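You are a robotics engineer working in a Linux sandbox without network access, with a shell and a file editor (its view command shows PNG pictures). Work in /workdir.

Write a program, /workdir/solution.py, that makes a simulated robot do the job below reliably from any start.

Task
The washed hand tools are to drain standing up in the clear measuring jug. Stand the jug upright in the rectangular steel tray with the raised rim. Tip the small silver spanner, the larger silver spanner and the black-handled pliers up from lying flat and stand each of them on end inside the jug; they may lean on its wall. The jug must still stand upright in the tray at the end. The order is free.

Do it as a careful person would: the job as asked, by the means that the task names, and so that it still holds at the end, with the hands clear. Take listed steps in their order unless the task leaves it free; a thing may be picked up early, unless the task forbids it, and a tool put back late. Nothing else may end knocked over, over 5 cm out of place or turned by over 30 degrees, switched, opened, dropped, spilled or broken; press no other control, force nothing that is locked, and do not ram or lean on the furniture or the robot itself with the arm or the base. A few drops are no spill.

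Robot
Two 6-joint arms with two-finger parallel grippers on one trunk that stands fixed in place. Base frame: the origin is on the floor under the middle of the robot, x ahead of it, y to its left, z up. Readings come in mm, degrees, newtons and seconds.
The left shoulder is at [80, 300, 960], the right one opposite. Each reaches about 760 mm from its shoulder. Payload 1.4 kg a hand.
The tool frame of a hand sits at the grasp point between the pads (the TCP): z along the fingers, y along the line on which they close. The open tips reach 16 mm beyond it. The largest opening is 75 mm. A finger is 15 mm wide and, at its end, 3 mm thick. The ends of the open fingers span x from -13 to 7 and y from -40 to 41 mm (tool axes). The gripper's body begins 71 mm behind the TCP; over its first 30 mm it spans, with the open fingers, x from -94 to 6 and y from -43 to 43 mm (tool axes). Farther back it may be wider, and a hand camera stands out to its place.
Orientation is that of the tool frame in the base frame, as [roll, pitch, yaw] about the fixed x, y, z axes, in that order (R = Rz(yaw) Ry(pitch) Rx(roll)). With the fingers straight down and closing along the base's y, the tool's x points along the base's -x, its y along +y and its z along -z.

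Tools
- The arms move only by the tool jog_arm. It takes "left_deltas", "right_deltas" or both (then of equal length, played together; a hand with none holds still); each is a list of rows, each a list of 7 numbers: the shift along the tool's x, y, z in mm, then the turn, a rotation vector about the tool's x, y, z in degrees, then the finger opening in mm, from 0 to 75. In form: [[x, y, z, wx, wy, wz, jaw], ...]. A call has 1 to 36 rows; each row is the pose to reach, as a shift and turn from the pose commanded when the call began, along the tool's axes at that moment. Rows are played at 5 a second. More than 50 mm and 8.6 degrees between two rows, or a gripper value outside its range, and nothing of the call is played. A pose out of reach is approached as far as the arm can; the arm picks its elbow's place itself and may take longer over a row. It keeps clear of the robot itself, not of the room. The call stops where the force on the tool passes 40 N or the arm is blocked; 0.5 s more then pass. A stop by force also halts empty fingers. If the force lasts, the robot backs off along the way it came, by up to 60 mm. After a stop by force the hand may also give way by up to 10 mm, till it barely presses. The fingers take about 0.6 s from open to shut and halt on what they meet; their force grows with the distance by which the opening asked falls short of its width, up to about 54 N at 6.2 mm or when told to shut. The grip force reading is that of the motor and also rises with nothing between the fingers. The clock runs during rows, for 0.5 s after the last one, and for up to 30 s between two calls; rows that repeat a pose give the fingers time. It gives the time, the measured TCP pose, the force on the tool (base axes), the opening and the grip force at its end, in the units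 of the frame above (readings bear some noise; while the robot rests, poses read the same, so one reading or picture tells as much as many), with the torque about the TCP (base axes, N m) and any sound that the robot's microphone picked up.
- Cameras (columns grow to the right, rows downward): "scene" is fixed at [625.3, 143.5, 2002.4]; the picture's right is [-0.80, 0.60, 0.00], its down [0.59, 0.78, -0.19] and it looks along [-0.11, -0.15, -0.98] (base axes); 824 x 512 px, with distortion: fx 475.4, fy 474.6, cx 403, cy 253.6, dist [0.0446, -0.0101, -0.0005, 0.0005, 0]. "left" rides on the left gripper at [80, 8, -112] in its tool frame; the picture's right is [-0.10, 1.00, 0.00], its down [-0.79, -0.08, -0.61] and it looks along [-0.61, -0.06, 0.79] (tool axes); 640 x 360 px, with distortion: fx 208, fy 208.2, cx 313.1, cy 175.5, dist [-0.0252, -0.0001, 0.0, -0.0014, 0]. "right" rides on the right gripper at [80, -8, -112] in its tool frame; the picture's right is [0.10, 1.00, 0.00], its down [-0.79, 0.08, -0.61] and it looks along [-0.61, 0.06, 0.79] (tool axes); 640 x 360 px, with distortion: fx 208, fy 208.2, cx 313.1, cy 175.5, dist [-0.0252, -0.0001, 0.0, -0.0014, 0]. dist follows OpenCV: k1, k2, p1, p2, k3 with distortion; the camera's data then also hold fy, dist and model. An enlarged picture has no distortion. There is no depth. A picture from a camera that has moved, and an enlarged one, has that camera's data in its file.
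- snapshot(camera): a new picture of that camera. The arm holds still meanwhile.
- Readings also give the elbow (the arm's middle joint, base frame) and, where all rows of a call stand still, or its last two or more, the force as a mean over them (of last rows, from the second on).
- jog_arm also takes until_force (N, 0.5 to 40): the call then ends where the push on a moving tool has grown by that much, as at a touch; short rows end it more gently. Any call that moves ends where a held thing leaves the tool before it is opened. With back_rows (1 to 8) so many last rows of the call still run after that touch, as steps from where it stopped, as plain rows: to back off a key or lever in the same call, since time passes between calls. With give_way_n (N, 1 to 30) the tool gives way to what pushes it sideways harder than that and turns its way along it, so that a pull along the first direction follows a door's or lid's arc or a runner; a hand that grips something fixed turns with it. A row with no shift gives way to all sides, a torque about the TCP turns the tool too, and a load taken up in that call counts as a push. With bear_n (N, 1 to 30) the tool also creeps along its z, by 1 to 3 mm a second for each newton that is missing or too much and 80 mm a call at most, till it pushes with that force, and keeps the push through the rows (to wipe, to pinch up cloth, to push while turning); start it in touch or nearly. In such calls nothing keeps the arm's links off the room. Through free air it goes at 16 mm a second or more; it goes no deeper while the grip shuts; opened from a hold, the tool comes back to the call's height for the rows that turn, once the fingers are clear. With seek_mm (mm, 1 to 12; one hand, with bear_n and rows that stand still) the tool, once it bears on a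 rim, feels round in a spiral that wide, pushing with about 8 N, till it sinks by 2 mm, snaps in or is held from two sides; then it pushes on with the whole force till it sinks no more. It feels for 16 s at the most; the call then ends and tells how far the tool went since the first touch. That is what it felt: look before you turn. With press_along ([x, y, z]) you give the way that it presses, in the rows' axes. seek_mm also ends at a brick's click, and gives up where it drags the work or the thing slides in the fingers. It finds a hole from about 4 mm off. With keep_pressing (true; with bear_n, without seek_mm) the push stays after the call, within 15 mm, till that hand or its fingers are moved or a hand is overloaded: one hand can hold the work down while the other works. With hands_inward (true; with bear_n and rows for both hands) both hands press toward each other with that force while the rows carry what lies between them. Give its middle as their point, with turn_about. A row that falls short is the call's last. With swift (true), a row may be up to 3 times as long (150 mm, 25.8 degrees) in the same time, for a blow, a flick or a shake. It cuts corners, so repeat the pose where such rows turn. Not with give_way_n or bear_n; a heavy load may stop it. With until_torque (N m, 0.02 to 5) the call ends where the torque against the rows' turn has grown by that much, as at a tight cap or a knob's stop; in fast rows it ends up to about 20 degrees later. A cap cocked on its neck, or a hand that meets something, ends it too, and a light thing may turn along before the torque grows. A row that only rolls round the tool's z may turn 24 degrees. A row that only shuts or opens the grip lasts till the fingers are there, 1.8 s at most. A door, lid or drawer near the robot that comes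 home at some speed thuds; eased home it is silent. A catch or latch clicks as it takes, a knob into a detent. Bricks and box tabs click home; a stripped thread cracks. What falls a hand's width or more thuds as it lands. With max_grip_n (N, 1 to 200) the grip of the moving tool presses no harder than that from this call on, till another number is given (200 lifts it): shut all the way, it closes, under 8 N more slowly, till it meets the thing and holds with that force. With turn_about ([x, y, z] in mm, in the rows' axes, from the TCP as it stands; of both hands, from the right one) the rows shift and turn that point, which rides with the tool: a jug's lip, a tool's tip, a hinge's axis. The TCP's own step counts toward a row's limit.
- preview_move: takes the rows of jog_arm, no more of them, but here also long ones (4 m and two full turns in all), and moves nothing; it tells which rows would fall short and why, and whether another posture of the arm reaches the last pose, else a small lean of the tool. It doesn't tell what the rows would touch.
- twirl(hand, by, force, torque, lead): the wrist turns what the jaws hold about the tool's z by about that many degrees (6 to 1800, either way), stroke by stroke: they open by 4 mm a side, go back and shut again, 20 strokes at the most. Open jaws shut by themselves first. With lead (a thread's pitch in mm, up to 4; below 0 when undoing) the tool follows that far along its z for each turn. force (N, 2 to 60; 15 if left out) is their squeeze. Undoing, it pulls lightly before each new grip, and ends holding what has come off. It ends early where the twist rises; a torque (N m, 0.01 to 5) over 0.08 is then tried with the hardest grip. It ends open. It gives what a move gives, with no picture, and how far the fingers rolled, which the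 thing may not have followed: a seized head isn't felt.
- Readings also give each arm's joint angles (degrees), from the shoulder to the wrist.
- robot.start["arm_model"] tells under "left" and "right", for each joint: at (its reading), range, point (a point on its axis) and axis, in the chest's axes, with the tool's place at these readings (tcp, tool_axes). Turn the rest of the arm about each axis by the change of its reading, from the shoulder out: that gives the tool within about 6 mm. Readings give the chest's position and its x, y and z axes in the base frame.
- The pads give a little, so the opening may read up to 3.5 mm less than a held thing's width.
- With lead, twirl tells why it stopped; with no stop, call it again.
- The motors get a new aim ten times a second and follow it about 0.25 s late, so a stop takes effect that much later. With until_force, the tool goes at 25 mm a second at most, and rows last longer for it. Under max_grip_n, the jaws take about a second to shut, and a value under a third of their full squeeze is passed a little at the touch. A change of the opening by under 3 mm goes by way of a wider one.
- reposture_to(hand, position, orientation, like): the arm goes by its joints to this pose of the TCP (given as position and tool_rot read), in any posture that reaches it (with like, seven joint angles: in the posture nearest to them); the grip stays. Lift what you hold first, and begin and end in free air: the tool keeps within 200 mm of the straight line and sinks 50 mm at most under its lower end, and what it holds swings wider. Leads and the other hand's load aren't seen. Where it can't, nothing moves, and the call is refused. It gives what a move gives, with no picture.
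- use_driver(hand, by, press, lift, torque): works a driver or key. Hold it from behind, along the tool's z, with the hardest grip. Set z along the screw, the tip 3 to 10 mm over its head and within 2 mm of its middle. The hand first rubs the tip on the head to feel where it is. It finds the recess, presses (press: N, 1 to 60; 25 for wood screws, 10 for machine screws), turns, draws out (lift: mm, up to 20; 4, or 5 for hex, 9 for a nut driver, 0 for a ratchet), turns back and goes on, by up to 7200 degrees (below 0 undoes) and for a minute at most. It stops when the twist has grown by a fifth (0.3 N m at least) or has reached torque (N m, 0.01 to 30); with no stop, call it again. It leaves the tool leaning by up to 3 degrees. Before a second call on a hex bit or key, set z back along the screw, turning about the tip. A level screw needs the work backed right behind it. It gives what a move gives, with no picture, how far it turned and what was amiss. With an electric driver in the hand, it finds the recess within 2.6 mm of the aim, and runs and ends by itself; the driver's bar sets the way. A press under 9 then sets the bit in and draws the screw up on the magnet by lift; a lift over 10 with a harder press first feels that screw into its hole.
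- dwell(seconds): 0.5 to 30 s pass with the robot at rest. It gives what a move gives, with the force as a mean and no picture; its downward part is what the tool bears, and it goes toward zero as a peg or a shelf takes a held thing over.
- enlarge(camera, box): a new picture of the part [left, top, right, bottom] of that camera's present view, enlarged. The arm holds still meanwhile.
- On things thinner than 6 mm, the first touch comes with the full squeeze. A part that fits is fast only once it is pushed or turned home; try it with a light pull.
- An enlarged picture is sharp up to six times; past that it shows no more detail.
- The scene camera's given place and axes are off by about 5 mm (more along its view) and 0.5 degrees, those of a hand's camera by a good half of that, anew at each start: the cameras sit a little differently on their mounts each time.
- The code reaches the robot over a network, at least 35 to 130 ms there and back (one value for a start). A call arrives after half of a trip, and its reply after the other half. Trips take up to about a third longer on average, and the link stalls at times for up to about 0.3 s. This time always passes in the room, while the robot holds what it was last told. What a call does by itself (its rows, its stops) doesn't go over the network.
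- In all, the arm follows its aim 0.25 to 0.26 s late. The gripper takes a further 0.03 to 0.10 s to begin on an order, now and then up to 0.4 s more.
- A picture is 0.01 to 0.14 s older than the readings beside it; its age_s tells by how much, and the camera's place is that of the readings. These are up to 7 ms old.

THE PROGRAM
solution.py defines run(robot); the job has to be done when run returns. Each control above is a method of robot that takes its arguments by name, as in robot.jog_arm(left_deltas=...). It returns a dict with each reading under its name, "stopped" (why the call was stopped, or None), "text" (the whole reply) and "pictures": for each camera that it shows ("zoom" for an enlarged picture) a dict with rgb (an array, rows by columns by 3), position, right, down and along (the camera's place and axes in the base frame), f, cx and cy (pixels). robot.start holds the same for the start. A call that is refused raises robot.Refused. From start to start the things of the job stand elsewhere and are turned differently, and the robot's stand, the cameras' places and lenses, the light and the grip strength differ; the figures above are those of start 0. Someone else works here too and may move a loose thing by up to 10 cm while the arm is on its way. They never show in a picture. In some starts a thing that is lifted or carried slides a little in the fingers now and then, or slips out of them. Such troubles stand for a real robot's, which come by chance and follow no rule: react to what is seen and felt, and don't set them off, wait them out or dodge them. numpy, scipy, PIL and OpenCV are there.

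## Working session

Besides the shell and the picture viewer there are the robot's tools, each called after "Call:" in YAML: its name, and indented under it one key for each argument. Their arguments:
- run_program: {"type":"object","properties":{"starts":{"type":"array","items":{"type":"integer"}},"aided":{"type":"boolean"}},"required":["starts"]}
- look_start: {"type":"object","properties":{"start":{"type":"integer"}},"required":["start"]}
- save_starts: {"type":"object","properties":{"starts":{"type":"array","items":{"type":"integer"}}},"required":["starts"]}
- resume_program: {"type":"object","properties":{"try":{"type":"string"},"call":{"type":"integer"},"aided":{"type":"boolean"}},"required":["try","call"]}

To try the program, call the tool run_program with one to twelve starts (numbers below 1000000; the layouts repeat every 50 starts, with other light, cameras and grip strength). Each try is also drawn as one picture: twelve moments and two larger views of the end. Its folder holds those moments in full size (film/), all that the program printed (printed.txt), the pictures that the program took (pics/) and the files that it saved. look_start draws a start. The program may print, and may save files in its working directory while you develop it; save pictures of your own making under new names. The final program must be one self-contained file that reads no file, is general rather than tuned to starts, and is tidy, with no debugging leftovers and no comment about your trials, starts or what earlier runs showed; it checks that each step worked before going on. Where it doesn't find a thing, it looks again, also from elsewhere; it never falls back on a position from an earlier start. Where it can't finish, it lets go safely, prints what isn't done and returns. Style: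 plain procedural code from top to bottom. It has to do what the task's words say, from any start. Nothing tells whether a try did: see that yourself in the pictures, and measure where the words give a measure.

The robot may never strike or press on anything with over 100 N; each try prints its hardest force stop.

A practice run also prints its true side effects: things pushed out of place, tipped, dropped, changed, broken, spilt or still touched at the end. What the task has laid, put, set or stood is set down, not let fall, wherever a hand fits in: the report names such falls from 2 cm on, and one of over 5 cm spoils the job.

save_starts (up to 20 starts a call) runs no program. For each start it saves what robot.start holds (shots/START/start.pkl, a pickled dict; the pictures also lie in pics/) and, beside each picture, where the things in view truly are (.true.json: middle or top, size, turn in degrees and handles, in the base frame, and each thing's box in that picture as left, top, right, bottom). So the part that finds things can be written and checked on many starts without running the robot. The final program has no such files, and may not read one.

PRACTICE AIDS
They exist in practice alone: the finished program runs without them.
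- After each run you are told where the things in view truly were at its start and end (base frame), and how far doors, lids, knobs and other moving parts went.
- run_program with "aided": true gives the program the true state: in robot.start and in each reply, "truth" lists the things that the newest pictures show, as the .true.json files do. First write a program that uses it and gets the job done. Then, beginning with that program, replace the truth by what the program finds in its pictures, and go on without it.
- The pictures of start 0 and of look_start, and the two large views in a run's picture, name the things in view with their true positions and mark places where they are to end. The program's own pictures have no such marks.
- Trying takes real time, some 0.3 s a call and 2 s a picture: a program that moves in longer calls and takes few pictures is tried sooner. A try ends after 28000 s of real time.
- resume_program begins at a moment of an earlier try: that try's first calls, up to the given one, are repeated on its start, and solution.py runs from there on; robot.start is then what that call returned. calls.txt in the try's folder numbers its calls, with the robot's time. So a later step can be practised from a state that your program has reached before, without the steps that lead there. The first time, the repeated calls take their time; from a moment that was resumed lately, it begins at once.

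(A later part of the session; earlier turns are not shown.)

```bash
cd /workdir && cat src/p7* src/p8* src/p9*
```

```text
# ---------------------------------------------------------------- planning for the tools

ENDS = {"small spanner": [(-70.5, 0), (71, 0)], "large spanner": [(-87, 0), (87, 0)], "pliers": [(-90, 12), (87, 0)]}
# Places to grip a tool: x, y, the direction toward the end that is to go down, and a merit.
END_GRIPS = {"small spanner": [(-45, 0, 0, 0), (41, 0, 180, -0.5), (-61, 0, 0, -3), (60, 0, 180, -5)],
             "large spanner": [(-55, 0, 0, 0), (49, 0, 180, 0)],
             "pliers": [(-62, 38.2, -4, 0), (-62, -18, -4, 0)]}
OTHER_GRIPS = {"small spanner": [(x, 0, 0, -abs(x) / 25) for x in (-45, -22, 0, 22, 41)],
               "large spanner": [(x, 0, 0, -abs(x) / 25) for x in (-55, -28, 0, 25, 49)],
               "pliers": [(-40, 32.8, -20, 0), (-40, -17.7, 4, 0), (-70, 38.7, 0, -2), (-70, -17.1, -9, -2),
                          (40, 0, 0, -2)]}
GRIP_SECTION = {"small spanner": (11, 4), "large spanner": (15, 5), "pliers": (10, 13)}
BALANCE = {"small spanner": 2, "large spanner": 2, "pliers": -16}
SECTOR = {"small spanner": 60, "large spanner": -60, "pliers": 10}
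# A tool whose foot is too near the wall that it leans on slides round; one whose foot is too far from it slides down.
FOOT_AHEAD = {"small spanner": (12, 5, -4, -16), "large spanner": (18, 8, -4, -16), "pliers": (18, 8, -4, -16)}
MOST_LEAN = {"small spanner": 25, "large spanner": 35, "pliers": 35}
OPENING, HOVER = 38.0, 45.0
# Ways to rake ever farther tools: the gap behind the tool, whether the fingers ride on it, and their leans.
RAKE_PASSES = [(11, False, (20, 28, 35, 42, 48)), (6, False, (20, 28, 35, 42, 48)),
               (3, True, (42, 48, 52, 56, 60)), (-1, True, (52, 56, 60)), (-5, True, (56, 60))]


def fingertips(opening, back=0):
    """The corners of the fingers' cross-sections so far behind their ends."""
    return np.array([[x, side * (opening / 2 + d), 16 - back]
                     for x in (-5 - 0.92 * back, 6.5) for side in (1, -1) for d in (0, 3 + 0.21 * back)])


def make_grip(name, flipped, site, tilt, roll):
    """The hand's pose in the tool's frame, the lower fingertip on the bench, and the tool's foot and top."""
    mirror = -1 if flipped else 1
    width, height = GRIP_SECTION[name]
    R = grasp_turn(mirror * site[2], tilt, roll)
    position = np.array([site[0], mirror * site[1], height / 2]) - R @ [0, 0, 14]
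    slide = unit(UP - R[:, 1] * R[2, 1])
    position -= slide * apply((position, R), fingertips(width))[:, 2].min() / slide[2]
    top, foot = (np.array([x, mirror * y, height / 2]) for x, y in ENDS[name][::1 if abs(site[2]) < 90 else -1])
    tilt_cost = 0.2 * max(tilt - 8, 0.5 * (8 - tilt)) if name == "pliers" else 0.1 * abs(tilt - 22)
    merit = site[3] - 0.2 * abs(roll) - tilt_cost
    return {"pose": (position, R), "foot": foot, "top": top, "tilt": tilt, "roll": roll, "merit": merit}


def grip_choices(name, flipped, to_stand):
    """All grips on a tool: near an end to stand it up, or anywhere to lay it down elsewhere."""
    rolls = (0, 10, -10, 20, -20) if name == "pliers" else (0,)
    if to_stand:
        sites, tilts, rolls = END_GRIPS[name], (0, 8, 16, 24) if name == "pliers" else (12, 18, 24, 30), rolls[:3]
    else:
        sites = [(x, y, toward + back, merit) for x, y, toward, merit in OTHER_GRIPS[name] for back in (0, 180)]
        tilts = (-45, -38, -30, -20, -10, 0, 10, 20)
    grips = [make_grip(name, flipped, site, tilt, roll) for site in sites for tilt in tilts for roll in rolls]
    return [grip for grip in grips if apply(grip["pose"], np.vstack([PALM, CAMERA]))[:, 2].min() > 14]


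def room_at_bench(world, arm, name, pose, opening):
    """What the joints and the hand have to spare with the fingertips on the bench; not above 0 if they don't fit."""
    spare = min(8, *(slack(arm, shifted(pose, height * UP)) - 1 for height in (-18, 10)))
    if spare <= 0:
        return spare
    points = apply(pose, hand_points(opening))
    inside_edge = apply(pose, fingertips(opening))[:, 0].min() - world["edge"] + world["overhang"]
    return min(spare, clearance(world, points, all_but(name)) - 3, clearance(world, points, ["jug"]) - 15,
               wrist_room(world, arm, pose) - 12, inside_edge / 2)


def ranked_grips(world, arm, name, place, choices):
    """The grips that the hand can take on a tool at this place, as (merit, grip), best first."""
    found = []
    for grip in choices:
        spare = room_at_bench(world, arm, name, chain(on_bench(place), grip["pose"]), OPENING)
        if spare > 0:
            failures = sum((np.linalg.norm(grip["pose"][0] - failed["pose"][0]) < 12)
                           + 0.7 * (grip["tilt"] == failed["tilt"]) for failed in world["failed grips"][name])
            found.append((spare + grip["merit"] - 3 * failures, grip))
    return sorted(found, key=lambda item: -item[0])


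def standing_pose(world, grip, heading, lean, ahead, height):
    """The pose of a tool over the jug's floor, its foot so far ahead of the middle, leaning forward."""
    up = unit(grip["top"] - grip["foot"])
    side = unit(np.cross(up, grip["pose"][1][:, 2]))
    R = rot_z(heading) @ rot_y(lean) @ np.array([np.cross(side, up), side, up])
    foot = on_bench(world["things"]["jug"]["place"])[0] + rot_z(heading) @ [ahead, 0, TRAY_FLOOR + JUG_FLOOR + height]
    return foot - R @ grip["foot"], R


def way_in(world, arm, name, grip, heading, lean, ahead, leeway):
    """The tool's poses from above the jug down to its floor, as upright as the arm allows; or None."""
    points, hand = tool_points(name, world["things"][name]), apply(grip["pose"], hand_points(20))
    poses = []
    for height in range(0, 196, 15):
        while True:
            pose = standing_pose(world, grip, heading, lean, ahead * (1 - height / 195), height)
            room = clearance(world, apply(pose, points), ["jug"])
            if slack(arm, chain(pose, grip["pose"])) > 1.5 - leeway / 3 and (room > min(height / 4, 18) or lean <= 0):
                break
            lean -= 3
            if lean < -40:
                return None
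        if min(room, clearance(world, apply(pose, hand), ["jug"])) < min(3 + height / 6, 14) - leeway:
            return None
        poses.append(pose)
    return poses[::-1]


def crowding(world, points):
    """How much too near these points come to the small spanner in the jug, which is short enough to topple."""
    return max(7 - clearance(world, points, ["small spanner"]), 0) if "small spanner" in world["standing"] else 0


def plan_standing(world, arm, name, grip, snags=(), leeway=0, watch=None):
    """The tool's poses on its way in and the pose in which it will lean on a free part of the wall; or None.

    Headings that leave the watching hand its side view are preferred.
    """
    points, hand = tool_points(name, world["things"][name]), apply(grip["pose"], hand_points(32))
    fingers = len(hand) - len(PALM) - len(MOTORS) - len(CAMERA)
    others = [other for other in TOOLS if other != name]
    outward = azimuth(on_bench(world["things"]["jug"]["place"])[0] - arm_base(arm["hand"]))
    options = []
    for aside in range(-75, 76, 15):
        for ahead in FOOT_AHEAD[name] + ((-28, 28) if leeway else ()):
            poses = {lean: standing_pose(world, grip, outward + aside, lean, ahead, 0)
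                     for lean in range(8 - 2 * leeway, 36, 2)}
            resting = next((lean for lean in poses if clearance(world, apply(poses[lean], points), ["jug"]) < 6), 34)
            for lean in range(min(poses), resting, 2):
                spare = min(8, reach_to_spare(arm, chain(poses[lean], grip["pose"])) - 2)
                if spare <= -leeway:
                    continue
                tool, held = apply(poses[lean], points), apply(poses[lean], hand)
                spare = min(spare, clearance(world, held[:fingers], ["jug"]) - 4,
                            clearance(world, held[fingers:], ["jug", "tray"]) - 10)
                if spare > -leeway:
                    swept = np.vstack([tool, held, apply(poses[resting], points)])
                    merit = spare + 0.6 * min(15, clearance(world, swept, others)) - crowding(world, swept)
                    merit -= 0.05 * abs(aside - SECTOR[name]) + 0.2 * resting + 0.5 * (resting - lean)
                    merit -= 5 if watch and abs(wrap(outward + aside - watch["heading"])) > 36 else 0
                    for snag in snags:
                        merit += 0.3 * min(60, np.linalg.norm(tool - apply(snag, points), axis=1)[[0, -1]].sum())
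                    options.append((merit, outward + aside, lean, ahead, poses[resting]))
    for _, heading, lean, ahead, at_rest in sorted(options, key=lambda option: -option[0])[:25]:
        way = way_in(world, arm, name, grip, heading, lean, ahead, leeway)
        if way:
            return way, at_rest
    return None


def standing_cost(world, arm, name, grip):
    """What speaks against standing the tool up with this grip: much lean, or brushing the small spanner."""
    plan = plan_standing(world, arm, name, grip)
    lean = np.degrees(np.arccos(plan[1][1][2] @ unit(grip["top"] - grip["foot"]))) if plan else 90
    if lean >= MOST_LEAN[name]:
        return np.inf
    points = tool_points(name, world["things"][name])
    swept = np.vstack([apply(pose, points) for pose in (*plan[0], plan[1])])
    return 0.3 * max(lean - 18, 0) + 0.6 * crowding(world, swept)


def best_end_grip(world, arm, name, place, choices):
    """The best of these grips for taking the tool from this place to the jug, as (merit, grip)."""
    best = -np.inf, None
    for merit, grip in ranked_grips(world, arm, name, place, choices):
        if merit > best[0] and "cost" not in grip:
            grip["cost"] = standing_cost(world, arm, name, grip)
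        if merit > best[0] and merit - grip["cost"] > best[0]:
            best = merit - grip["cost"], grip
    return best


def plan_pick(world, arm, name, least):
    """A grip of some merit with which to take the tool straight to the jug, or None; one on the tray's rim has none."""
    thing = world["things"][name]
    if clearance(world, apply(on_bench(thing["place"]), tool_points(name, thing)), ["tray"]) < 0:
        return None
    merit, grip = best_end_grip(world, arm, name, thing["place"], grip_choices(name, thing["flipped"], True))
    return grip if merit > least else None


def lies_free(world, name, place, margin):
    points = apply(on_bench(place), tool_points(name, world["things"][name]))
    return (points[:, 0].min() > world["edge"] + 8 and clearance(world, points, all_but(name)) > margin
            and (np.abs(apply(inverse(on_bench(world["things"]["tray"]["place"])), points[0])[:2]) > TRAY_HALF).any())


def plan_laying(world, arm, name, ys, merit_of):
    """A grip, and the nearest free place of some merit, at one of these y, to lay the tool; or None."""
    thing = world["things"][name]
    choices = grip_choices(name, thing["flipped"], False)
    grips = [grip for _, grip in ranked_grips(world, arm, name, thing["place"], choices)]
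    xs = world["edge"] + np.arange(40, 200, 25)
    places = [np.array([x, y, yaw]) for x in xs for y in ys for yaw in range(0, 360, 15)]
    places.sort(key=lambda p: np.linalg.norm(p[:2] - thing["place"][:2]) + abs(wrap(p[2] - thing["place"][2])))
    for least, margin in ((4.5, 20), (1, 12), (-4, 8)):
        for place in places if grips else []:
            if lies_free(world, name, place, margin) and merit_of(place) > least:
                for grip in grips[:12]:
                    if room_at_bench(world, arm, name, chain(on_bench(place), grip["pose"]), OPENING) > 2:
                        return grip, place
    return None


def plan_relay(world, arm, name):
    """A grip, and a place to lay the tool so that the same hand can then take it to the jug; or None."""
    choices = grip_choices(name, world["things"][name]["flipped"], True)
    return plan_laying(world, arm, name, SIDE[arm["hand"]] * np.arange(130, 480, 55),
                       lambda place: best_end_grip(world, arm, name, place, choices)[0])


def plan_passing(world, arm, other, name):
    """A grip, and a place to lay the tool for the other hand, where that one is nearer to the jug; or None."""
    things = world["things"]
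    if things["jug"]["place"][1] * SIDE[other["hand"]] < 0:
        return None
    choices = [grip for grip in grip_choices(name, things[name]["flipped"], False) if not grip["roll"]]

    def merit_of(place):
        return max((merit + 5 for merit, _ in ranked_grips(world, other, name, place, choices)), default=-np.inf)

    return plan_laying(world, arm, name, np.arange(-160, 161, 40), merit_of)


def rake_hands(name, outward, leans):
    """The ways to rake, as (opening, place along the tool, turn of the hand): on two fingertips, then on one."""
    for opening, along in ((75, 0), (55, 0), (55, 14), (55, -14)):
        for lean in (20, 28, 35, 41, 46):
            yield opening, along, grasp_turn(0, -lean, 0)
    for along in (-16, -45, 14, 38) if name == "pliers" else (0, 15, -15, 30, -30, 50, -50, 68, -68):
        for lean in leans:
            for swing, tilt in ((90, 0), (-90, 0), (120, -15), (-120, -15))[:4 if lean < 50 else 2]:
                yield 0, along, rot_z(outward) @ rot_y(-lean) @ grasp_turn(swing, tilt, 0)


def rake_start(world, name, frame, opening, R, gap, riding):
    """The hand's pose with its tips so far behind the tool, or its nearer handle, on the frame's x axis.

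    Riding fingers rest on the tool's far edge, their tips off the bench, and draw it by friction.
    """
    thing, height = world["things"][name], GRIP_SECTION[name][1]
    points = apply(inverse(frame), apply(on_bench(thing["place"]), tool_points(name, thing)))
    across = points[np.abs(points[:, 1]) < opening / 2 + 12, 0]
    behind = across.min() + 5 * riding if opening or np.ptp(across) < (45 if riding else 60) else across.max() - 18
    ends = np.vstack([fingertips(opening, back) for back in range(0, 24, 2)]) @ R.T
    lowest = ends[ends[:, 2].argmin()]
    front = ends[ends[:, 2] < lowest[2] + (2 if riding else height), 0].max()
    return chain(frame, (np.array([behind - gap - front, -ends[:8, 1].mean(), riding * (height - 3) - lowest[2]]), R))


def dragged(place, frame, distance, lever):
    """Where a tool comes to lie when drawn along the frame's x axis; drawn off its middle, it trails round."""
    swing = np.degrees(np.arctan(np.sinh(distance * lever / (50 ** 2 + lever ** 2))))
    middle = rot_z(swing) @ (on_bench(place)[0] - frame[0]) + apply(frame, [distance, 0, 0])
    return np.r_[middle[:2], place[2] + swing]


def plan_rake(world, arm, name, longest):
    """A stroke that draws a far tool nearer: first pose, shift, opening and the tool's new place; or None."""
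    thing = world["things"][name]
    place, choices = thing["place"], grip_choices(name, thing["flipped"], True)
    inward = azimuth(arm_base(arm["hand"]) - on_bench(place)[0])
    side = np.sign(wrap(inward - place[2]))
    for gap, riding, leans in RAKE_PASSES:
        for opening, along, R in rake_hands(name, inward + 180 - place[2] - 90 * side, leans):
            frame = chain(on_bench(place), (np.array([along, 0, 0]), rot_z(90 * side)))
            start, strokes = rake_start(world, name, frame, opening, R, gap, riding), []
            for distance in range(10, longest + 1, 10) if room_at_bench(world, arm, name, start, opening) > 1 else []:
                end = dragged(place, frame, distance, 0 if opening else side * (along - BALANCE[name]))
                shift = (distance + gap) * frame[1][:, 0]
                if (abs(end[2] - place[2]) > 45 or not lies_free(world, name, end, 3 if distance < 30 else 8)
                        or room_at_bench(world, arm, name, shifted(start, shift), opening) <= 0):
                    break
                merit = max(best_end_grip(world, arm, name, end, choices)[0] - 0.01 * distance, 0.02 * distance - 20)
                strokes.append((merit, (start, shift, opening, end)))
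            if len(strokes) > 2:
                return max(strokes[2:], key=lambda stroke: stroke[0])[1]
    return None


# ---------------------------------------------------------------- handling the tools

LEAST_SLIDE = {"small spanner": 9, "large spanner": 9, "pliers": 13}


def hover_over(robot, world, arm, name, pose, opening):
    """Hovers over a pose at a tool and looks; gives the pose as the hand's camera corrects it, or None."""
    thing = world["things"][name]
    if not travel(robot, world, arm, shifted(pose, HOVER * UP), opening=opening):
        return None
    fit, seen = seen_from_hand(robot, arm, name, thing, pose)
    if fit > 0.42:
        return seen
    return pose if doubted_before(thing) else None


def touch_bench(robot, arm, pose):
    """Brings the fingertips down onto the bench at this pose and presses lightly."""
    if not move(robot, arm, shifted(pose, 16 * UP), 8):
        return False
    move_by(robot, arm, -lag(arm) * [1, 1, 0])
    return lower_to_touch(robot, arm, pose[0][2] - 22, 11, pose[0][2] + 7)


def pick_up(robot, world, arm, name, grip):
    """Takes a tool off the bench, and notes the bench's height as felt; gives what went wrong, or None."""
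    planned = chain(on_bench(world["things"][name]["place"]), grip["pose"])
    pose = hover_over(robot, world, arm, name, planned, OPENING)
    if pose is None:
        return f"the {name} did not show under the hand"
    if touch_bench(robot, arm, pose):
        for opening in (26, 18) if grip["roll"] else ():
            move(robot, arm, shifted(aimed_pose(arm), -abs(grip["roll"]) / 10 * UP), opening=opening)
        set_jaws(robot, arm, 0)
    if not holding(arm):
        world["failed grips"][name].append(grip)
        move(robot, arm, shifted(pose, HOVER * UP), 10, OPENING)
        return f"the fingers missed the {name}"
    world["things"][name]["doubts"] = 0
    arm["shift"] = arm["shift"] + (planned[0][2] - hand_pose(arm)[0][2]) * UP
    move_by(robot, arm, 55 * UP, 8)
    return None if holding(arm) else f"the {name} slipped out of the fingers"


def load_of(world, name, grip):
    return name, apply(inverse(grip["pose"]), tool_points(name, world["things"][name]))


def lay_down(robot, world, arm, name, grip, place, held=None):
    """Lays the tool, taken with the grip and now held so, on the bench; gives what went wrong, or None."""
    pose, load = chain(on_bench(place), grip["pose"]), load_of(world, name, held or grip)
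    droop = max(BENCH - apply(pose, load[1])[:, 2].min(), 0)
    arrived = travel(robot, world, arm, shifted(pose, (40 + droop) * UP), load=load)
    arrived = arrived and holding(arm) and touch_bench(robot, arm, pose)
    if not holding(arm):
        return f"the {name} slipped out of the fingers"
    if not arrived:
        return f"the {name} did not get to the new place"
    world["things"][name]["place"] = place
    move_by(robot, arm, 6 * UP)
    set_jaws(robot, arm, 30)
    move(robot, arm, shifted(pose, HOVER * UP), 10)
    return None


def relay(robot, world, arm, name, grip, place):
    """Lays a tool in another place; gives what went wrong, or None."""
    return pick_up(robot, world, arm, name, grip) or lay_down(robot, world, arm, name, grip, place)


def rake(robot, world, arm, name, start, shift, opening, end):
    """Draws a tool toward the robot; gives what went wrong, or None."""
    thing = world["things"][name]
    start = hover_over(robot, world, arm, name, start, opening)
    if start is None:
        return f"the {name} did not show under the hand"
    if touch_bench(robot, arm, start) and move_by(robot, arm, (lag(arm)[2] - 8) * UP) and move_by(robot, arm, shift, 8):
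        move_by(robot, arm, -lag(arm) * [1, 1, 0], 8)
    move_by(robot, arm, HOVER * UP + lag(arm) - 8 * unit(shift), 10)
    park(robot, world, arm)
    picture = zoom_on(robot, world, name, thing["place"])
    if refine(picture, name, thing["place"], thing["flipped"])[0] > 0.8 * thing["fit"]:
        return f"the {name} did not follow the fingers"
    thing["place"] = end
    return None


def lower_into_jug(robot, arm, path):
    """Lowers the held tool along a path till it touches; gives how far above the path's end it stopped."""
    if all(follow(robot, arm, [pose], 8) and lag(arm)[2] < 13 for pose in path[1:-1]):
        move(robot, arm, shifted(path[-1], 10 * UP - lag(arm) * [1, 1, 0]), 6)
        lower_to_touch(robot, arm, path[-1][0][2] - 30, 7)
    return hand_pose(arm)[0][2] - path[-1][0][2]


def start_watching(robot, world, arm, name, grip):
    """Places the free hand to watch the jug from the side; gives that arm, its picture and the heading, or None."""
    watcher = next(other for other in world["arms"].values() if other is not arm)
    plan = plan_standing(world, arm, name, grip)
    if plan is None:
        return None
    heading = azimuth(chain(plan[0][0], grip["pose"])[1][:, 2])
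    pose = side_viewpoint(world, watcher, heading, chain(on_bench(world["things"][name]["place"]), grip["pose"])[0])
    if pose is None or not travel(robot, world, watcher, pose, BENCH + 80, opening=75):
        park(robot, world, watcher)
        return None
    robot.dwell(seconds=0.5)
    return {"arm": watcher, "empty": placed_picture(robot, watcher), "heading": heading}


def foot_in_hand(grip):
    return apply(inverse(grip["pose"]), grip["foot"])


def watched_grip(robot, world, arm, name, grip, held, watch):
    """The grip as the watching hand sees it, where the tool has turned in the fingers; else the one held so far."""
    if watch is None:
        return held
    picture = placed_picture(robot, watch["arm"])
    fit, seen = hanging_grip(watch["empty"], picture, arm, name, world["things"][name], grip)
    slid = np.linalg.norm(foot_in_hand(seen) - foot_in_hand(held)) if fit > 0.18 else 0
    return seen if slid > 21 or (slid > LEAST_SLIDE[name] and plan_standing(world, arm, name, seen)) else held


def stand_in_jug(robot, world, arm, name, grip, watch):
    """Stands the held tool on the jug's floor and lets go, or else lays it back; gives what went wrong, or None."""
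    thing, held, snags, trouble = world["things"][name], grip, [], f"the {name} found no room in the jug"
    for _ in range(7):
        plan = (plan_standing(world, arm, name, held, snags, 0, watch)
                or plan_standing(world, arm, name, held, snags, 4, watch))
        if not plan:
            break
        poses, at_rest = plan
        path = [chain(pose, held["pose"]) for pose in poses]
        thing["pose"] = chain(inverse(on_bench(world["things"]["jug"]["place"])), at_rest)
        if watch and abs(wrap(azimuth(path[0][1][:, 2]) - watch["heading"])) > 40:
            park(robot, world, watch["arm"])
            watch = None
        if not travel(robot, world, arm, path[0], load=load_of(world, name, held)) or not holding(arm):
            break
        if not still_there(robot, world, arm, "jug"):
            trouble = "the jug is no longer where it was seen"
            break
        planned, held = held, watched_grip(robot, world, arm, name, grip, held, watch)
        if held is not planned:
            continue
        short = lower_into_jug(robot, arm, path)
        if not holding(arm):
            break
        if short < 16 + 7 * len(snags):
            set_jaws(robot, arm, grip_width(arm) + 14)
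            move_by(robot, arm, (lag(arm)[2] + 5) * UP)
            move_by(robot, arm, -28 * aimed_pose(arm)[1][:, 2], 6)
            move_by(robot, arm, 80 * UP, 12)
            return None
        snags.append(poses[-1])
        follow(robot, arm, [pose for pose in path[::-1] if pose[0][2] > hand_pose(arm)[0][2]] or path[:1], 10)
        held = watched_grip(robot, world, arm, name, grip, held, watch)
    if not holding(arm):
        return f"the {name} slipped out of the fingers"
    return lay_down(robot, world, arm, name, grip, thing["place"], held) or trouble


def put_in_jug(robot, world, arm, name, grip):
    """Takes a tool from the bench to the jug and sees that it is there; gives what went wrong, or None."""
    thing, jug = world["things"][name], world["things"]["jug"]["place"]
    before = zoom(robot, world, on_bench(jug)[0], 760)
    watch = start_watching(robot, world, arm, name, grip)
    trouble = pick_up(robot, world, arm, name, grip)
    if trouble:
        return trouble
    trouble = stand_in_jug(robot, world, arm, name, grip, watch)
    clear_hands(robot, world)
    after = zoom(robot, world, on_bench(jug)[0], 760)
    if trouble:
        world["failed grips"][name].append(grip)
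        survey(robot, world)
    elif fallen := newly_lying(robot, world, name, before, after):
        world["things"][name] = fallen
        return f"the {name} fell beside the jug"
    if not trouble or name not in world["things"]:
        if change_in_jug(before, after, jug) < 100:
            return trouble or f"the {name} did not show in the jug"
        world["things"].pop(name, None)
        world["standing"][name] = thing
    return trouble


# ---------------------------------------------------------------- the job

MOST_STEPS, MOST_SETBACKS = 44, 10


def nearer_first(arms, thing):
    return sorted(arms.values(), key=lambda arm: -SIDE[arm["hand"]] * thing["place"][1])


def jug_step(robot, world, arms):
    """Takes the jug to the tray; gives whether an arm could try, and what went wrong."""
    if "jug" in world["things"] and "tray" in world["things"]:
        for arm in nearer_first(arms, world["things"]["jug"]):
            plan = plan_jug(world, arm)
            if plan:
                return True, move_jug(robot, world, arm, *plan)
    return False, "the jug or the tray is not seen or is out of reach"


def plan_tools(world, arms):
    """The next thing to do with a tool, as (action, arm, name, what else the action needs), or None.

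    Where a tool lies too crowded for anything else, a finger may brush the other tools or pass the bench's edge.
    """
    lying = [name for name in TOOLS if name in world["things"]]
    for crowded in (False, True):
        for name in [name for name in lying if world["setbacks"][name] < MOST_SETBACKS]:
            heeded = {key: thing for key, thing in world["things"].items() if key == name or key not in TOOLS}
            view = {**world, "things": heeded, "overhang": 25} if crowded else world
            near, far = nearer_first(arms, world["things"][name])
            for arm in (near, far):
                if grip := plan_pick(view, arm, name, -np.inf if crowded else -4.5):
                    return put_in_jug, arm, name, [grip]
            for arm in (near, far):
                if laying := plan_relay(view, arm, name):
                    return relay, arm, name, laying
            if laying := plan_passing(view, near, far, name):
                return relay, near, name, laying
            for arm in (near, far):
                if stroke := plan_rake(view, arm, name, 50 if crowded else 190):
                    return rake, arm, name, stroke
    return None


def tool_step(robot, world, arms):
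    """Stands a tool in the jug or moves it to a better place for that; gives what jug_step gives."""
    plan = plan_tools(world, arms)
    if plan is None:
        return False, "the remaining tools are not seen or are out of reach"
    action, arm, name, details = plan
    trouble = action(robot, world, arm, name, *details)
    world["setbacks"][name] += bool(trouble)
    if trouble and name in world["things"] and world["things"][name]["doubts"] > 1:
        world["empty places"].append(world["things"].pop(name)["place"])
    return True, trouble


def not_done(world):
    open_points = [] if jug_in_tray(world) else ["standing the jug in the tray"]
    return open_points + [f"standing the {name} in the jug" for name in TOOLS if name not in world["standing"]]


def do_job(robot, world, arms):
    first_parking(robot, arms)
    survey(robot, world)
    look_around(robot, world, arms)
    for arm in arms.values():
        if not calibrate_hand(robot, world, arm):
            print(f"The {arm['hand']} hand's place is known only roughly.")
    idle = 0
    for _ in range(MOST_STEPS):
        if not not_done(world) or idle > 1:
            return
        tried, trouble = (tool_step if jug_in_tray(world) else jug_step)(robot, world, arms)
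        idle = 0 if tried else idle + 1
        if trouble:
            print(f"Looking again: {trouble}.")
        if not tried:
            world["empty places"].clear()
        clear_hands(robot, world)
        survey(robot, world)
        if trouble or not jug_in_tray(world):
            look_around(robot, world, arms)


def run(robot):
    world = {"scene": robot.start["pictures"]["scene"], "things": {}, "standing": {}, "empty places": [],
             "edge": 370.0, "edge seen": False, "overhang": 2,
             "failed grips": {name: [] for name in TOOLS}, "setbacks": dict.fromkeys(TOOLS, 0)}
    arms = world["arms"] = {hand: new_arm(hand) for hand in ("right", "left")}
    try:
        do_job(robot, world, arms)
    except robot.Refused as refusal:
        print(f"A move was refused: {refusal}")
        for arm in arms.values():
            let_go(robot, arm)
    for point in not_done(world):
        print(f"Not done: {point}.")
    if not not_done(world):
        print("The jug stands in the tray with all three tools in it.")
```

Call:
run_program:
  starts: [40,41,42,43,44]

```text
start 40: the program ran to its end; ended at 588 s after 383 calls; force stops 0; side effects: none; picture: runs/061_start40/film.png
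truly, at the start (base frame, mm): measuring jug middle [557.0, -284.0, 972.0], turned 134.0 degrees; drying tray top [483.0, 49.0, 901.0], turned -66.0 degrees; spanner middle [445.0, 414.0, 903.0], turned -178.0 degrees; oil jug top [567.0, -294.0, 904.0], turned 134.0 degrees; spanner middle [548.0, 349.0, 904.0], turned 92.0 degrees; circlip pliers middle [612.0, 436.0, 905.0], turned 93.0 degrees; spanners drawer middle [560.0, -300.0, 740.0], slid to 0.0 (shut 0.0, open 400.0); drying tray middle [483.0, 49.0, 909.0], turned -66.0 degrees; pliers handle middle [643.0, 419.0, 906.0], turned to -0.0 degrees (shut 0.0, open 14.0); bearings drawer middle [560.0, -300.0, 624.0], slid to 0.0 (shut 0.0, open 400.0); steel tongs middle [516.0, -636.0, 908.0], turned -90.0 degrees
truly, at the end (base frame, mm): measuring jug middle [489.0, 45.0, 976.0], turned -80.0 degrees; drying tray top [483.0, 49.0, 901.0], turned -66.0 degrees; spanner middle [517.0, 69.0, 976.0], turned 36.0 degrees; spanner middle [484.0, 21.0, 992.0], turned 68.0 degrees; circlip pliers middle [492.0, 48.0, 987.0], turned -161.0 degrees; steel tongs middle [516.0, -636.0, 908.0], turned -90.0 degrees
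truly, parts that move: spanners drawer slides from 0 (shut) to 400 (open) mm: 0 at the start, 0 to 0 on the way, 0 at the end; pliers handle turns from 0 (shut) to 14 (open) degrees: -0 at the start, -0 to 9.4 on the way, -0 at the end; bearings drawer slides from 0 (shut) to 400 (open) mm: 0 at the start, 0 to 0 on the way, 0 at the end; bolted input shaft turns from 0 (shut) to 360 (open) degrees: 0 at the start, 0 to 0 on the way, 0 at the end; bolt shank slides from 0 (shut) to 42 (open) mm: 0 at the start, 0 to 0 on the way, 0 at the end; outer mounting bolt turns from 0 (shut) to 9474 (open) degrees: 0 at the start, 0 to 0 on the way, 0 at the end; bolt shank slides from 0 (shut) to 63 (open) mm: 0 at the start, 0 to 0 on the way, 0 at the end; inner mounting bolt turns from 0 (shut) to 14283 (open) degrees: 0 at the start, 0 to 0 on the way, 0 at the end
Looking again: the large spanner slipped out of the fingers.
The jug stands in the tray with all three tools in it.

start 41: the program ran to its end; ended at 524 s after 349 calls; force stops 0; side effects: none; picture: runs/061_start41/film.png
truly, at the start (base frame, mm): measuring jug middle [671.0, -297.0, 972.0], turned -170.0 degrees; drying tray top [640.0, -52.0, 901.0], turned 108.0 degrees; spanner middle [534.0, 279.0, 903.0], turned -67.0 degrees; oil jug top [685.0, -294.0, 904.0], turned -170.0 degrees; spanner middle [620.0, 207.0, 904.0], turned 99.0 degrees; circlip pliers middle [703.0, 271.0, 905.0], turned 84.0 degrees; spanners drawer middle [660.0, -400.0, 740.0], slid to 0.0 (shut 0.0, open 400.0); pliers handle middle [731.0, 249.0, 906.0], turned to -0.0 degrees (shut 0.0, open 14.0); drying tray middle [640.0, -52.0, 909.0], turned 108.0 degrees; bearings drawer middle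 [660.0, -400.0, 624.0], slid to 0.0 (shut 0.0, open 400.0); inspection cover middle [600.0, 660.0, 904.0], turned -90.0 degrees
truly, at the end (base frame, mm): measuring jug middle [614.0, -29.0, 976.0], turned -98.0 degrees; spanner middle [647.0, -35.0, 977.0], turned 150.0 degrees; spanner middle [628.0, -17.0, 985.0], turned -54.0 degrees; circlip pliers middle [611.0, -30.0, 988.0], turned 157.0 degrees
truly, parts that move: spanners drawer slides from 0 (shut) to 400 (open) mm: 0 at the start, 0 to 0 on the way, 0 at the end; pliers handle turns from 0 (shut) to 14 (open) degrees: -0 at the start, -0 to 0.8 on the way, -0 at the end; bearings drawer slides from 0 (shut) to 400 (open) mm: 0 at the start, 0 to 0 on the way, 0 at the end; bolted input shaft turns from 0 (shut) to 360 (open) degrees: 0 at the start, 0 to 0 on the way, 0 at the end; bolt shank slides from 0 (shut) to 63 (open) mm: 0 at the start, 0 to 0 on the way, 0 at the end; inner mounting bolt turns from 0 (shut) to 14283 (open) degrees: 0 at the start, 0 to 0 on the way, 0 at the end
Looking again: the pliers did not show under the hand.
The jug stands in the tray with all three tools in it.

start 42: the program ran to its end; ended at 384 s after 260 calls; force stops 0; side effects: none; picture: runs/061_start42/film.png
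truly, at the start (base frame, mm): measuring jug middle [493.0, -197.0, 972.0], turned -129.0 degrees; drying tray top [513.0, 67.0, 901.0], turned 21.0 degrees; spanner middle [433.0, 307.0, 903.0], turned -87.0 degrees; oil jug top [502.0, -186.0, 904.0], turned -129.0 degrees; spanner middle [511.0, 312.0, 904.0], turned -72.0 degrees; circlip pliers middle [629.0, 343.0, 905.0], turned 64.0 degrees; spanners drawer middle [560.0, -300.0, 740.0], slid to 0.0 (shut 0.0, open 400.0); drying tray middle [513.0, 67.0, 909.0], turned 21.0 degrees; pliers handle middle [648.0, 313.0, 906.0], turned to -0.0 degrees (shut 0.0, open 14.0); bearings drawer middle [560.0, -300.0, 624.0], slid to 0.0 (shut 0.0, open 400.0); steel tongs middle [516.0, -636.0, 908.0], turned -90.0 degrees
truly, at the end (base frame, mm): measuring jug middle [501.0, 37.0, 976.0], turned -96.0 degrees; drying tray top [513.0, 67.0, 901.0], turned 21.0 degrees; spanner middle [537.0, 61.0, 977.0], turned -162.0 degrees; oil jug top [502.0, 52.0, 908.0], turned -96.0 degrees; spanner middle [502.0, 15.0, 992.0], turned 88.0 degrees; circlip pliers middle [530.0, 40.0, 996.0], turned -160.0 degrees; steel tongs middle [516.0, -636.0, 908.0], turned -90.0 degrees; inspection cover middle [500.0, 760.0, 904.0], turned -90.0 degrees
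truly, parts that move: spanners drawer slides from 0 (shut) to 400 (open) mm: 0 at the start, 0 to 0 on the way, 0 at the end; pliers handle turns from 0 (shut) to 14 (open) degrees: -0 at the start, -0 to -0 on the way, -0 at the end; bearings drawer slides from 0 (shut) to 400 (open) mm: 0 at the start, 0 to 0 on the way, 0 at the end; bolted input shaft turns from 0 (shut) to 360 (open) degrees: 0 at the start, 0 to 0 on the way, 0 at the end; heater dial turns from 0 (shut) to 90 (open) degrees: 0 at the start, 0 to 0 on the way, 0 at the end; inner mounting bolt turns from 0 (shut) to 14283 (open) degrees: 0 at the start, 0 to 0 on the way, 0 at the end
The jug stands in the tray with all three tools in it.

start 43: the program ran to its end; ended at 487 s after 313 calls; force stops 0; side effects: none; picture: runs/061_start43/film.png
truly, at the start (base frame, mm): measuring jug middle [472.0, -436.0, 972.0], turned -164.0 degrees; drying tray top [544.0, -40.0, 901.0], turned -167.0 degrees; spanner middle [454.0, 192.0, 903.0], turned -115.0 degrees; oil jug top [486.0, -432.0, 904.0], turned -164.0 degrees; spanner middle [525.0, 362.0, 904.0], turned -92.0 degrees; circlip pliers middle [603.0, 308.0, 905.0], turned 86.0 degrees; steel tongs middle [516.0, -686.0, 908.0], turned -90.0 degrees; pliers handle middle [632.0, 287.0, 906.0], turned to -0.0 degrees (shut 0.0, open 14.0); spanners drawer middle [560.0, -350.0, 740.0], slid to 0.0 (shut 0.0, open 400.0); bearings drawer middle [560.0, -350.0, 624.0], slid to 0.0 (shut 0.0, open 400.0); heater dial middle [605.0, -818.0, 936.0], turned to 0.0 degrees (shut 0.0, open 90.0); steel parts dish middle [730.0, -530.0, 921.0], turned -90.0 degrees; drying tray middle [544.0, -40.0, 909.0], turned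 -167.0 degrees
truly, at the end (base frame, mm): measuring jug middle [544.0, -57.0, 976.0], turned -97.0 degrees; spanner middle [576.0, -65.0, 977.0], turned -45.0 degrees; spanner middle [563.0, -59.0, 988.0], turned -73.0 degrees; circlip pliers middle [544.0, -59.0, 990.0], turned -179.0 degrees; inspection cover middle [500.0, 710.0, 904.0], turned -90.0 degrees; steel tongs middle [516.0, -686.0, 908.0], turned -90.0 degrees
truly, parts that move: pliers handle turns from 0 (shut) to 14 (open) degrees: -0 at the start, -0 to 2.7 on the way, 2.7 at the end; spanners drawer slides from 0 (shut) to 400 (open) mm: 0 at the start, 0 to 0 on the way, 0 at the end; bearings drawer slides from 0 (shut) to 400 (open) mm: 0 at the start, 0 to 0 on the way, 0 at the end; heater dial turns from 0 (shut) to 90 (open) degrees: 0 at the start, 0 to 0 on the way, 0 at the end; bolted input shaft turns from 0 (shut) to 360 (open) degrees: 0 at the start, 0 to 0 on the way, 0 at the end; inner mounting bolt turns from 0 (shut) to 14283 (open) degrees: 0 at the start, 0 to 0 on the way, 0 at the end; bolt shank slides from 0 (shut) to 63 (open) mm: 0 at the start, 0 to 0 on the way, 0 at the end
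Looking again: the small spanner did not show under the hand.
The jug stands in the tray with all three tools in it.

start 44: the program ran to its end; ended at 463 s after 306 calls; force stops 0; side effects: none; picture: runs/061_start44/film.png
truly, at the start (base frame, mm): measuring jug middle [573.0, -162.0, 972.0], turned -28.0 degrees; drying tray top [558.0, 85.0, 901.0], turned 23.0 degrees; spanner middle [428.0, 485.0, 903.0], turned -60.0 degrees; oil jug top [560.0, -155.0, 904.0], turned -28.0 degrees; spanner middle [530.0, 400.0, 904.0], turned -90.0 degrees; circlip pliers middle [593.0, 406.0, 905.0], turned 86.0 degrees; spanners drawer middle [560.0, -250.0, 740.0], slid to 0.0 (shut 0.0, open 400.0); pliers handle middle [622.0, 385.0, 906.0], turned to -0.0 degrees (shut 0.0, open 14.0); drying tray middle [558.0, 85.0, 909.0], turned 23.0 degrees; steel tongs middle [516.0, -586.0, 908.0], turned -90.0 degrees; bearings drawer middle [560.0, -250.0, 624.0], slid to 0.0 (shut 0.0, open 400.0); neutral switch middle [739.0, 204.0, 910.0], turned -135.0 degrees; steel parts dish middle [730.0, -430.0, 921.0], turned -90.0 degrees
truly, at the end (base frame, mm): measuring jug middle [590.0, 77.0, 976.0], turned -35.0 degrees; drying tray top [558.0, 85.0, 901.0], turned 22.0 degrees; spanner middle [606.0, 75.0, 976.0], turned 173.0 degrees; oil jug top [578.0, 85.0, 908.0], turned -35.0 degrees; spanner middle [594.0, 67.0, 989.0], turned -59.0 degrees; circlip pliers middle [575.0, 70.0, 990.0], turned 176.0 degrees; steel tongs middle [516.0, -586.0, 908.0], turned -90.0 degrees
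truly, parts that move: spanners drawer slides from 0 (shut) to 400 (open) mm: 0 at the start, 0 to 0 on the way, 0 at the end; pliers handle turns from 0 (shut) to 14 (open) degrees: -0 at the start, -0 to 0.4 on the way, 0.4 at the end; bearings drawer slides from 0 (shut) to 400 (open) mm: 0 at the start, 0 to 0 on the way, 0 at the end; bolted input shaft turns from 0 (shut) to 360 (open) degrees: 0 at the start, 0 to 0 on the way, 0 at the end; inner mounting bolt turns from 0 (shut) to 14283 (open) degrees: 0 at the start, 0 to 0 on the way, 0 at the end; bolt shank slides from 0 (shut) to 63 (open) mm: 0 at the start, 0 to 0 on the way, 0 at the end
Looking again: the jug is no longer where it was seen.
The jug stands in the tray with all three tools in it.
```

View /workdir/runs/061_start40/film.png

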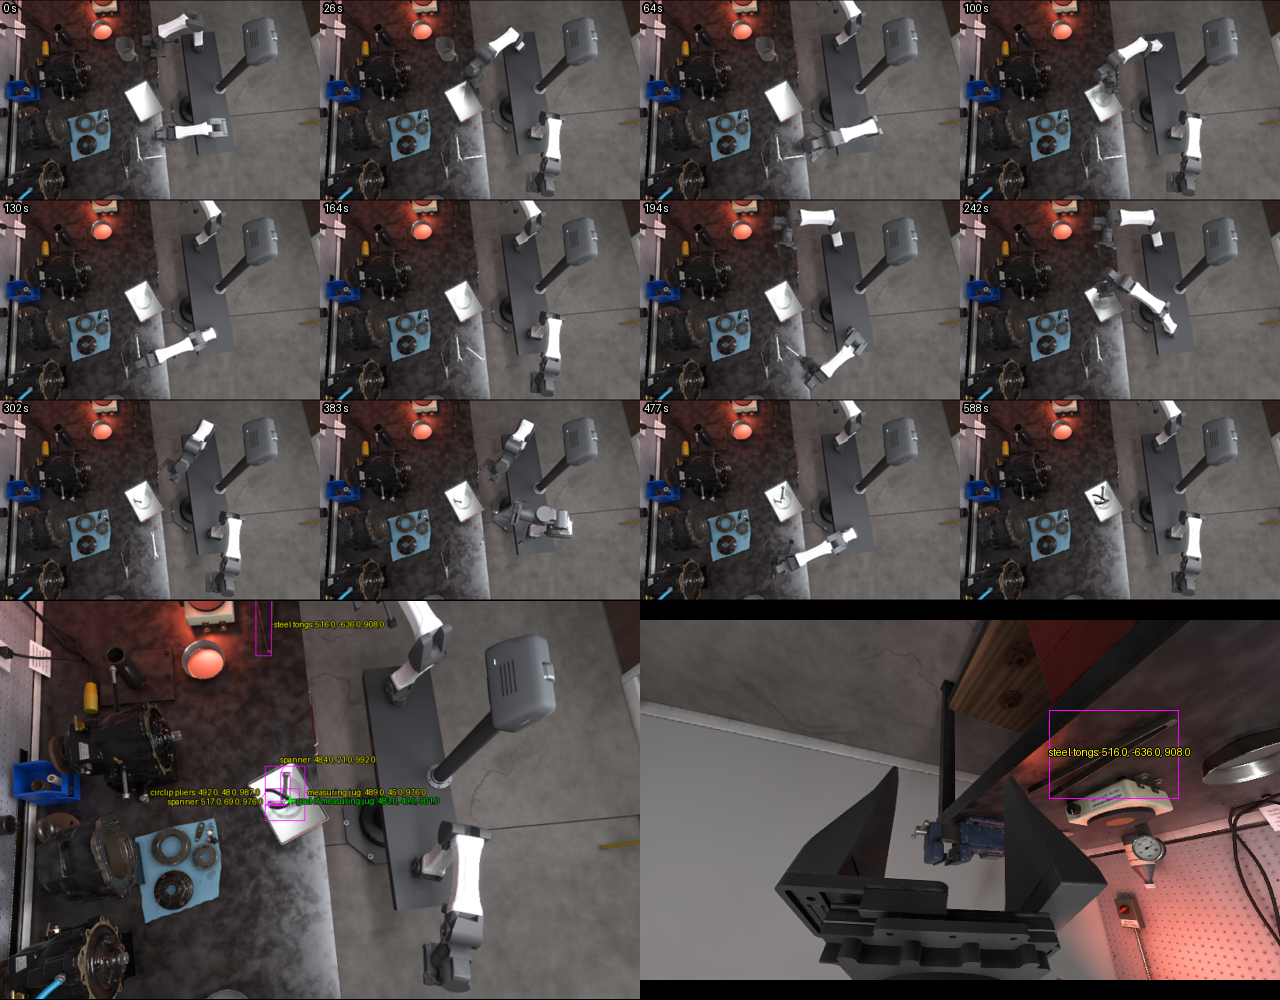

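```bash
cd /workdir && ls runs/061_start40 runs/061_start40/film && cat runs/061_start40/printed.txt && cat t_tilts.py | head -40
```

```text
runs/061_start40:
calls.txt
film
film.png
pics
printed.txt
solution.py

runs/061_start40/film:
00_0s.png
01_26s.png
02_64s.png
03_100s.png
04_130s.png
05_164s.png
06_194s.png
07_242s.png
08_302s.png
09_383s.png
10_477s.png
11_588s.png
Looking again: the large spanner slipped out of the fingers.
The jug stands in the tray with all three tools in it.
import re,sys,glob
for r in sorted(sum((glob.glob(f'runs/{p}*') for p in sys.argv[1:]),[])):
    try: L=open(r+'/log.txt').read().split('\n')
    except: continue
    last={}; out=[]; jug0=None; at=None
    for i,l in enumerate(L):
        if l.startswith('  #') and ('enlarge' in l or 'snapshot' in l):
            for m in re.finditer(r'(jug|small|large|pliers)\[(-?\d+),(-?\d+),(-?\d+)\]y(-?\d+)t(\d+)z(-?\d+)',l): last[m[1]]=[int(v) for v in m.groups()[1:]]
        if l.startswith('still_there') and 'jug' in l: jug0=list(last.get('jug',[0,0]))
        if l.startswith('lower_into_jug'):
            short=l.split('->')[1].split()[0]; e=[x for x in L[i-3:i] if ' err ' in x]; at=re.search(r'at \[(.*?)\]',e[-1])[1].split()[2] if e else '?'
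        if l.startswith('put_in_jug') and '-> None' in l:
            m=re.search(r'\((\w+) (\w+).*grip\((a\S+ b\S+) \[ *(\S+)',l); t=lambda k: min(last[k][4],180-last[k][4]) if k in last and last[k][2]>930 else '-'
            out.append(f"{m[1][0]}:{m[2][0]} {m[3].replace(' ','')} x{m[4].split('.')[0]} s{short[:4].rstrip('.')} z{at[:4]} j{last['jug'][0]-jug0[0]},{last['jug'][1]-jug0[1]} [{t('small')} {t('large')} {t('pliers')}]")
    print(r[5:].replace('start',''),' | '.join(out))
```

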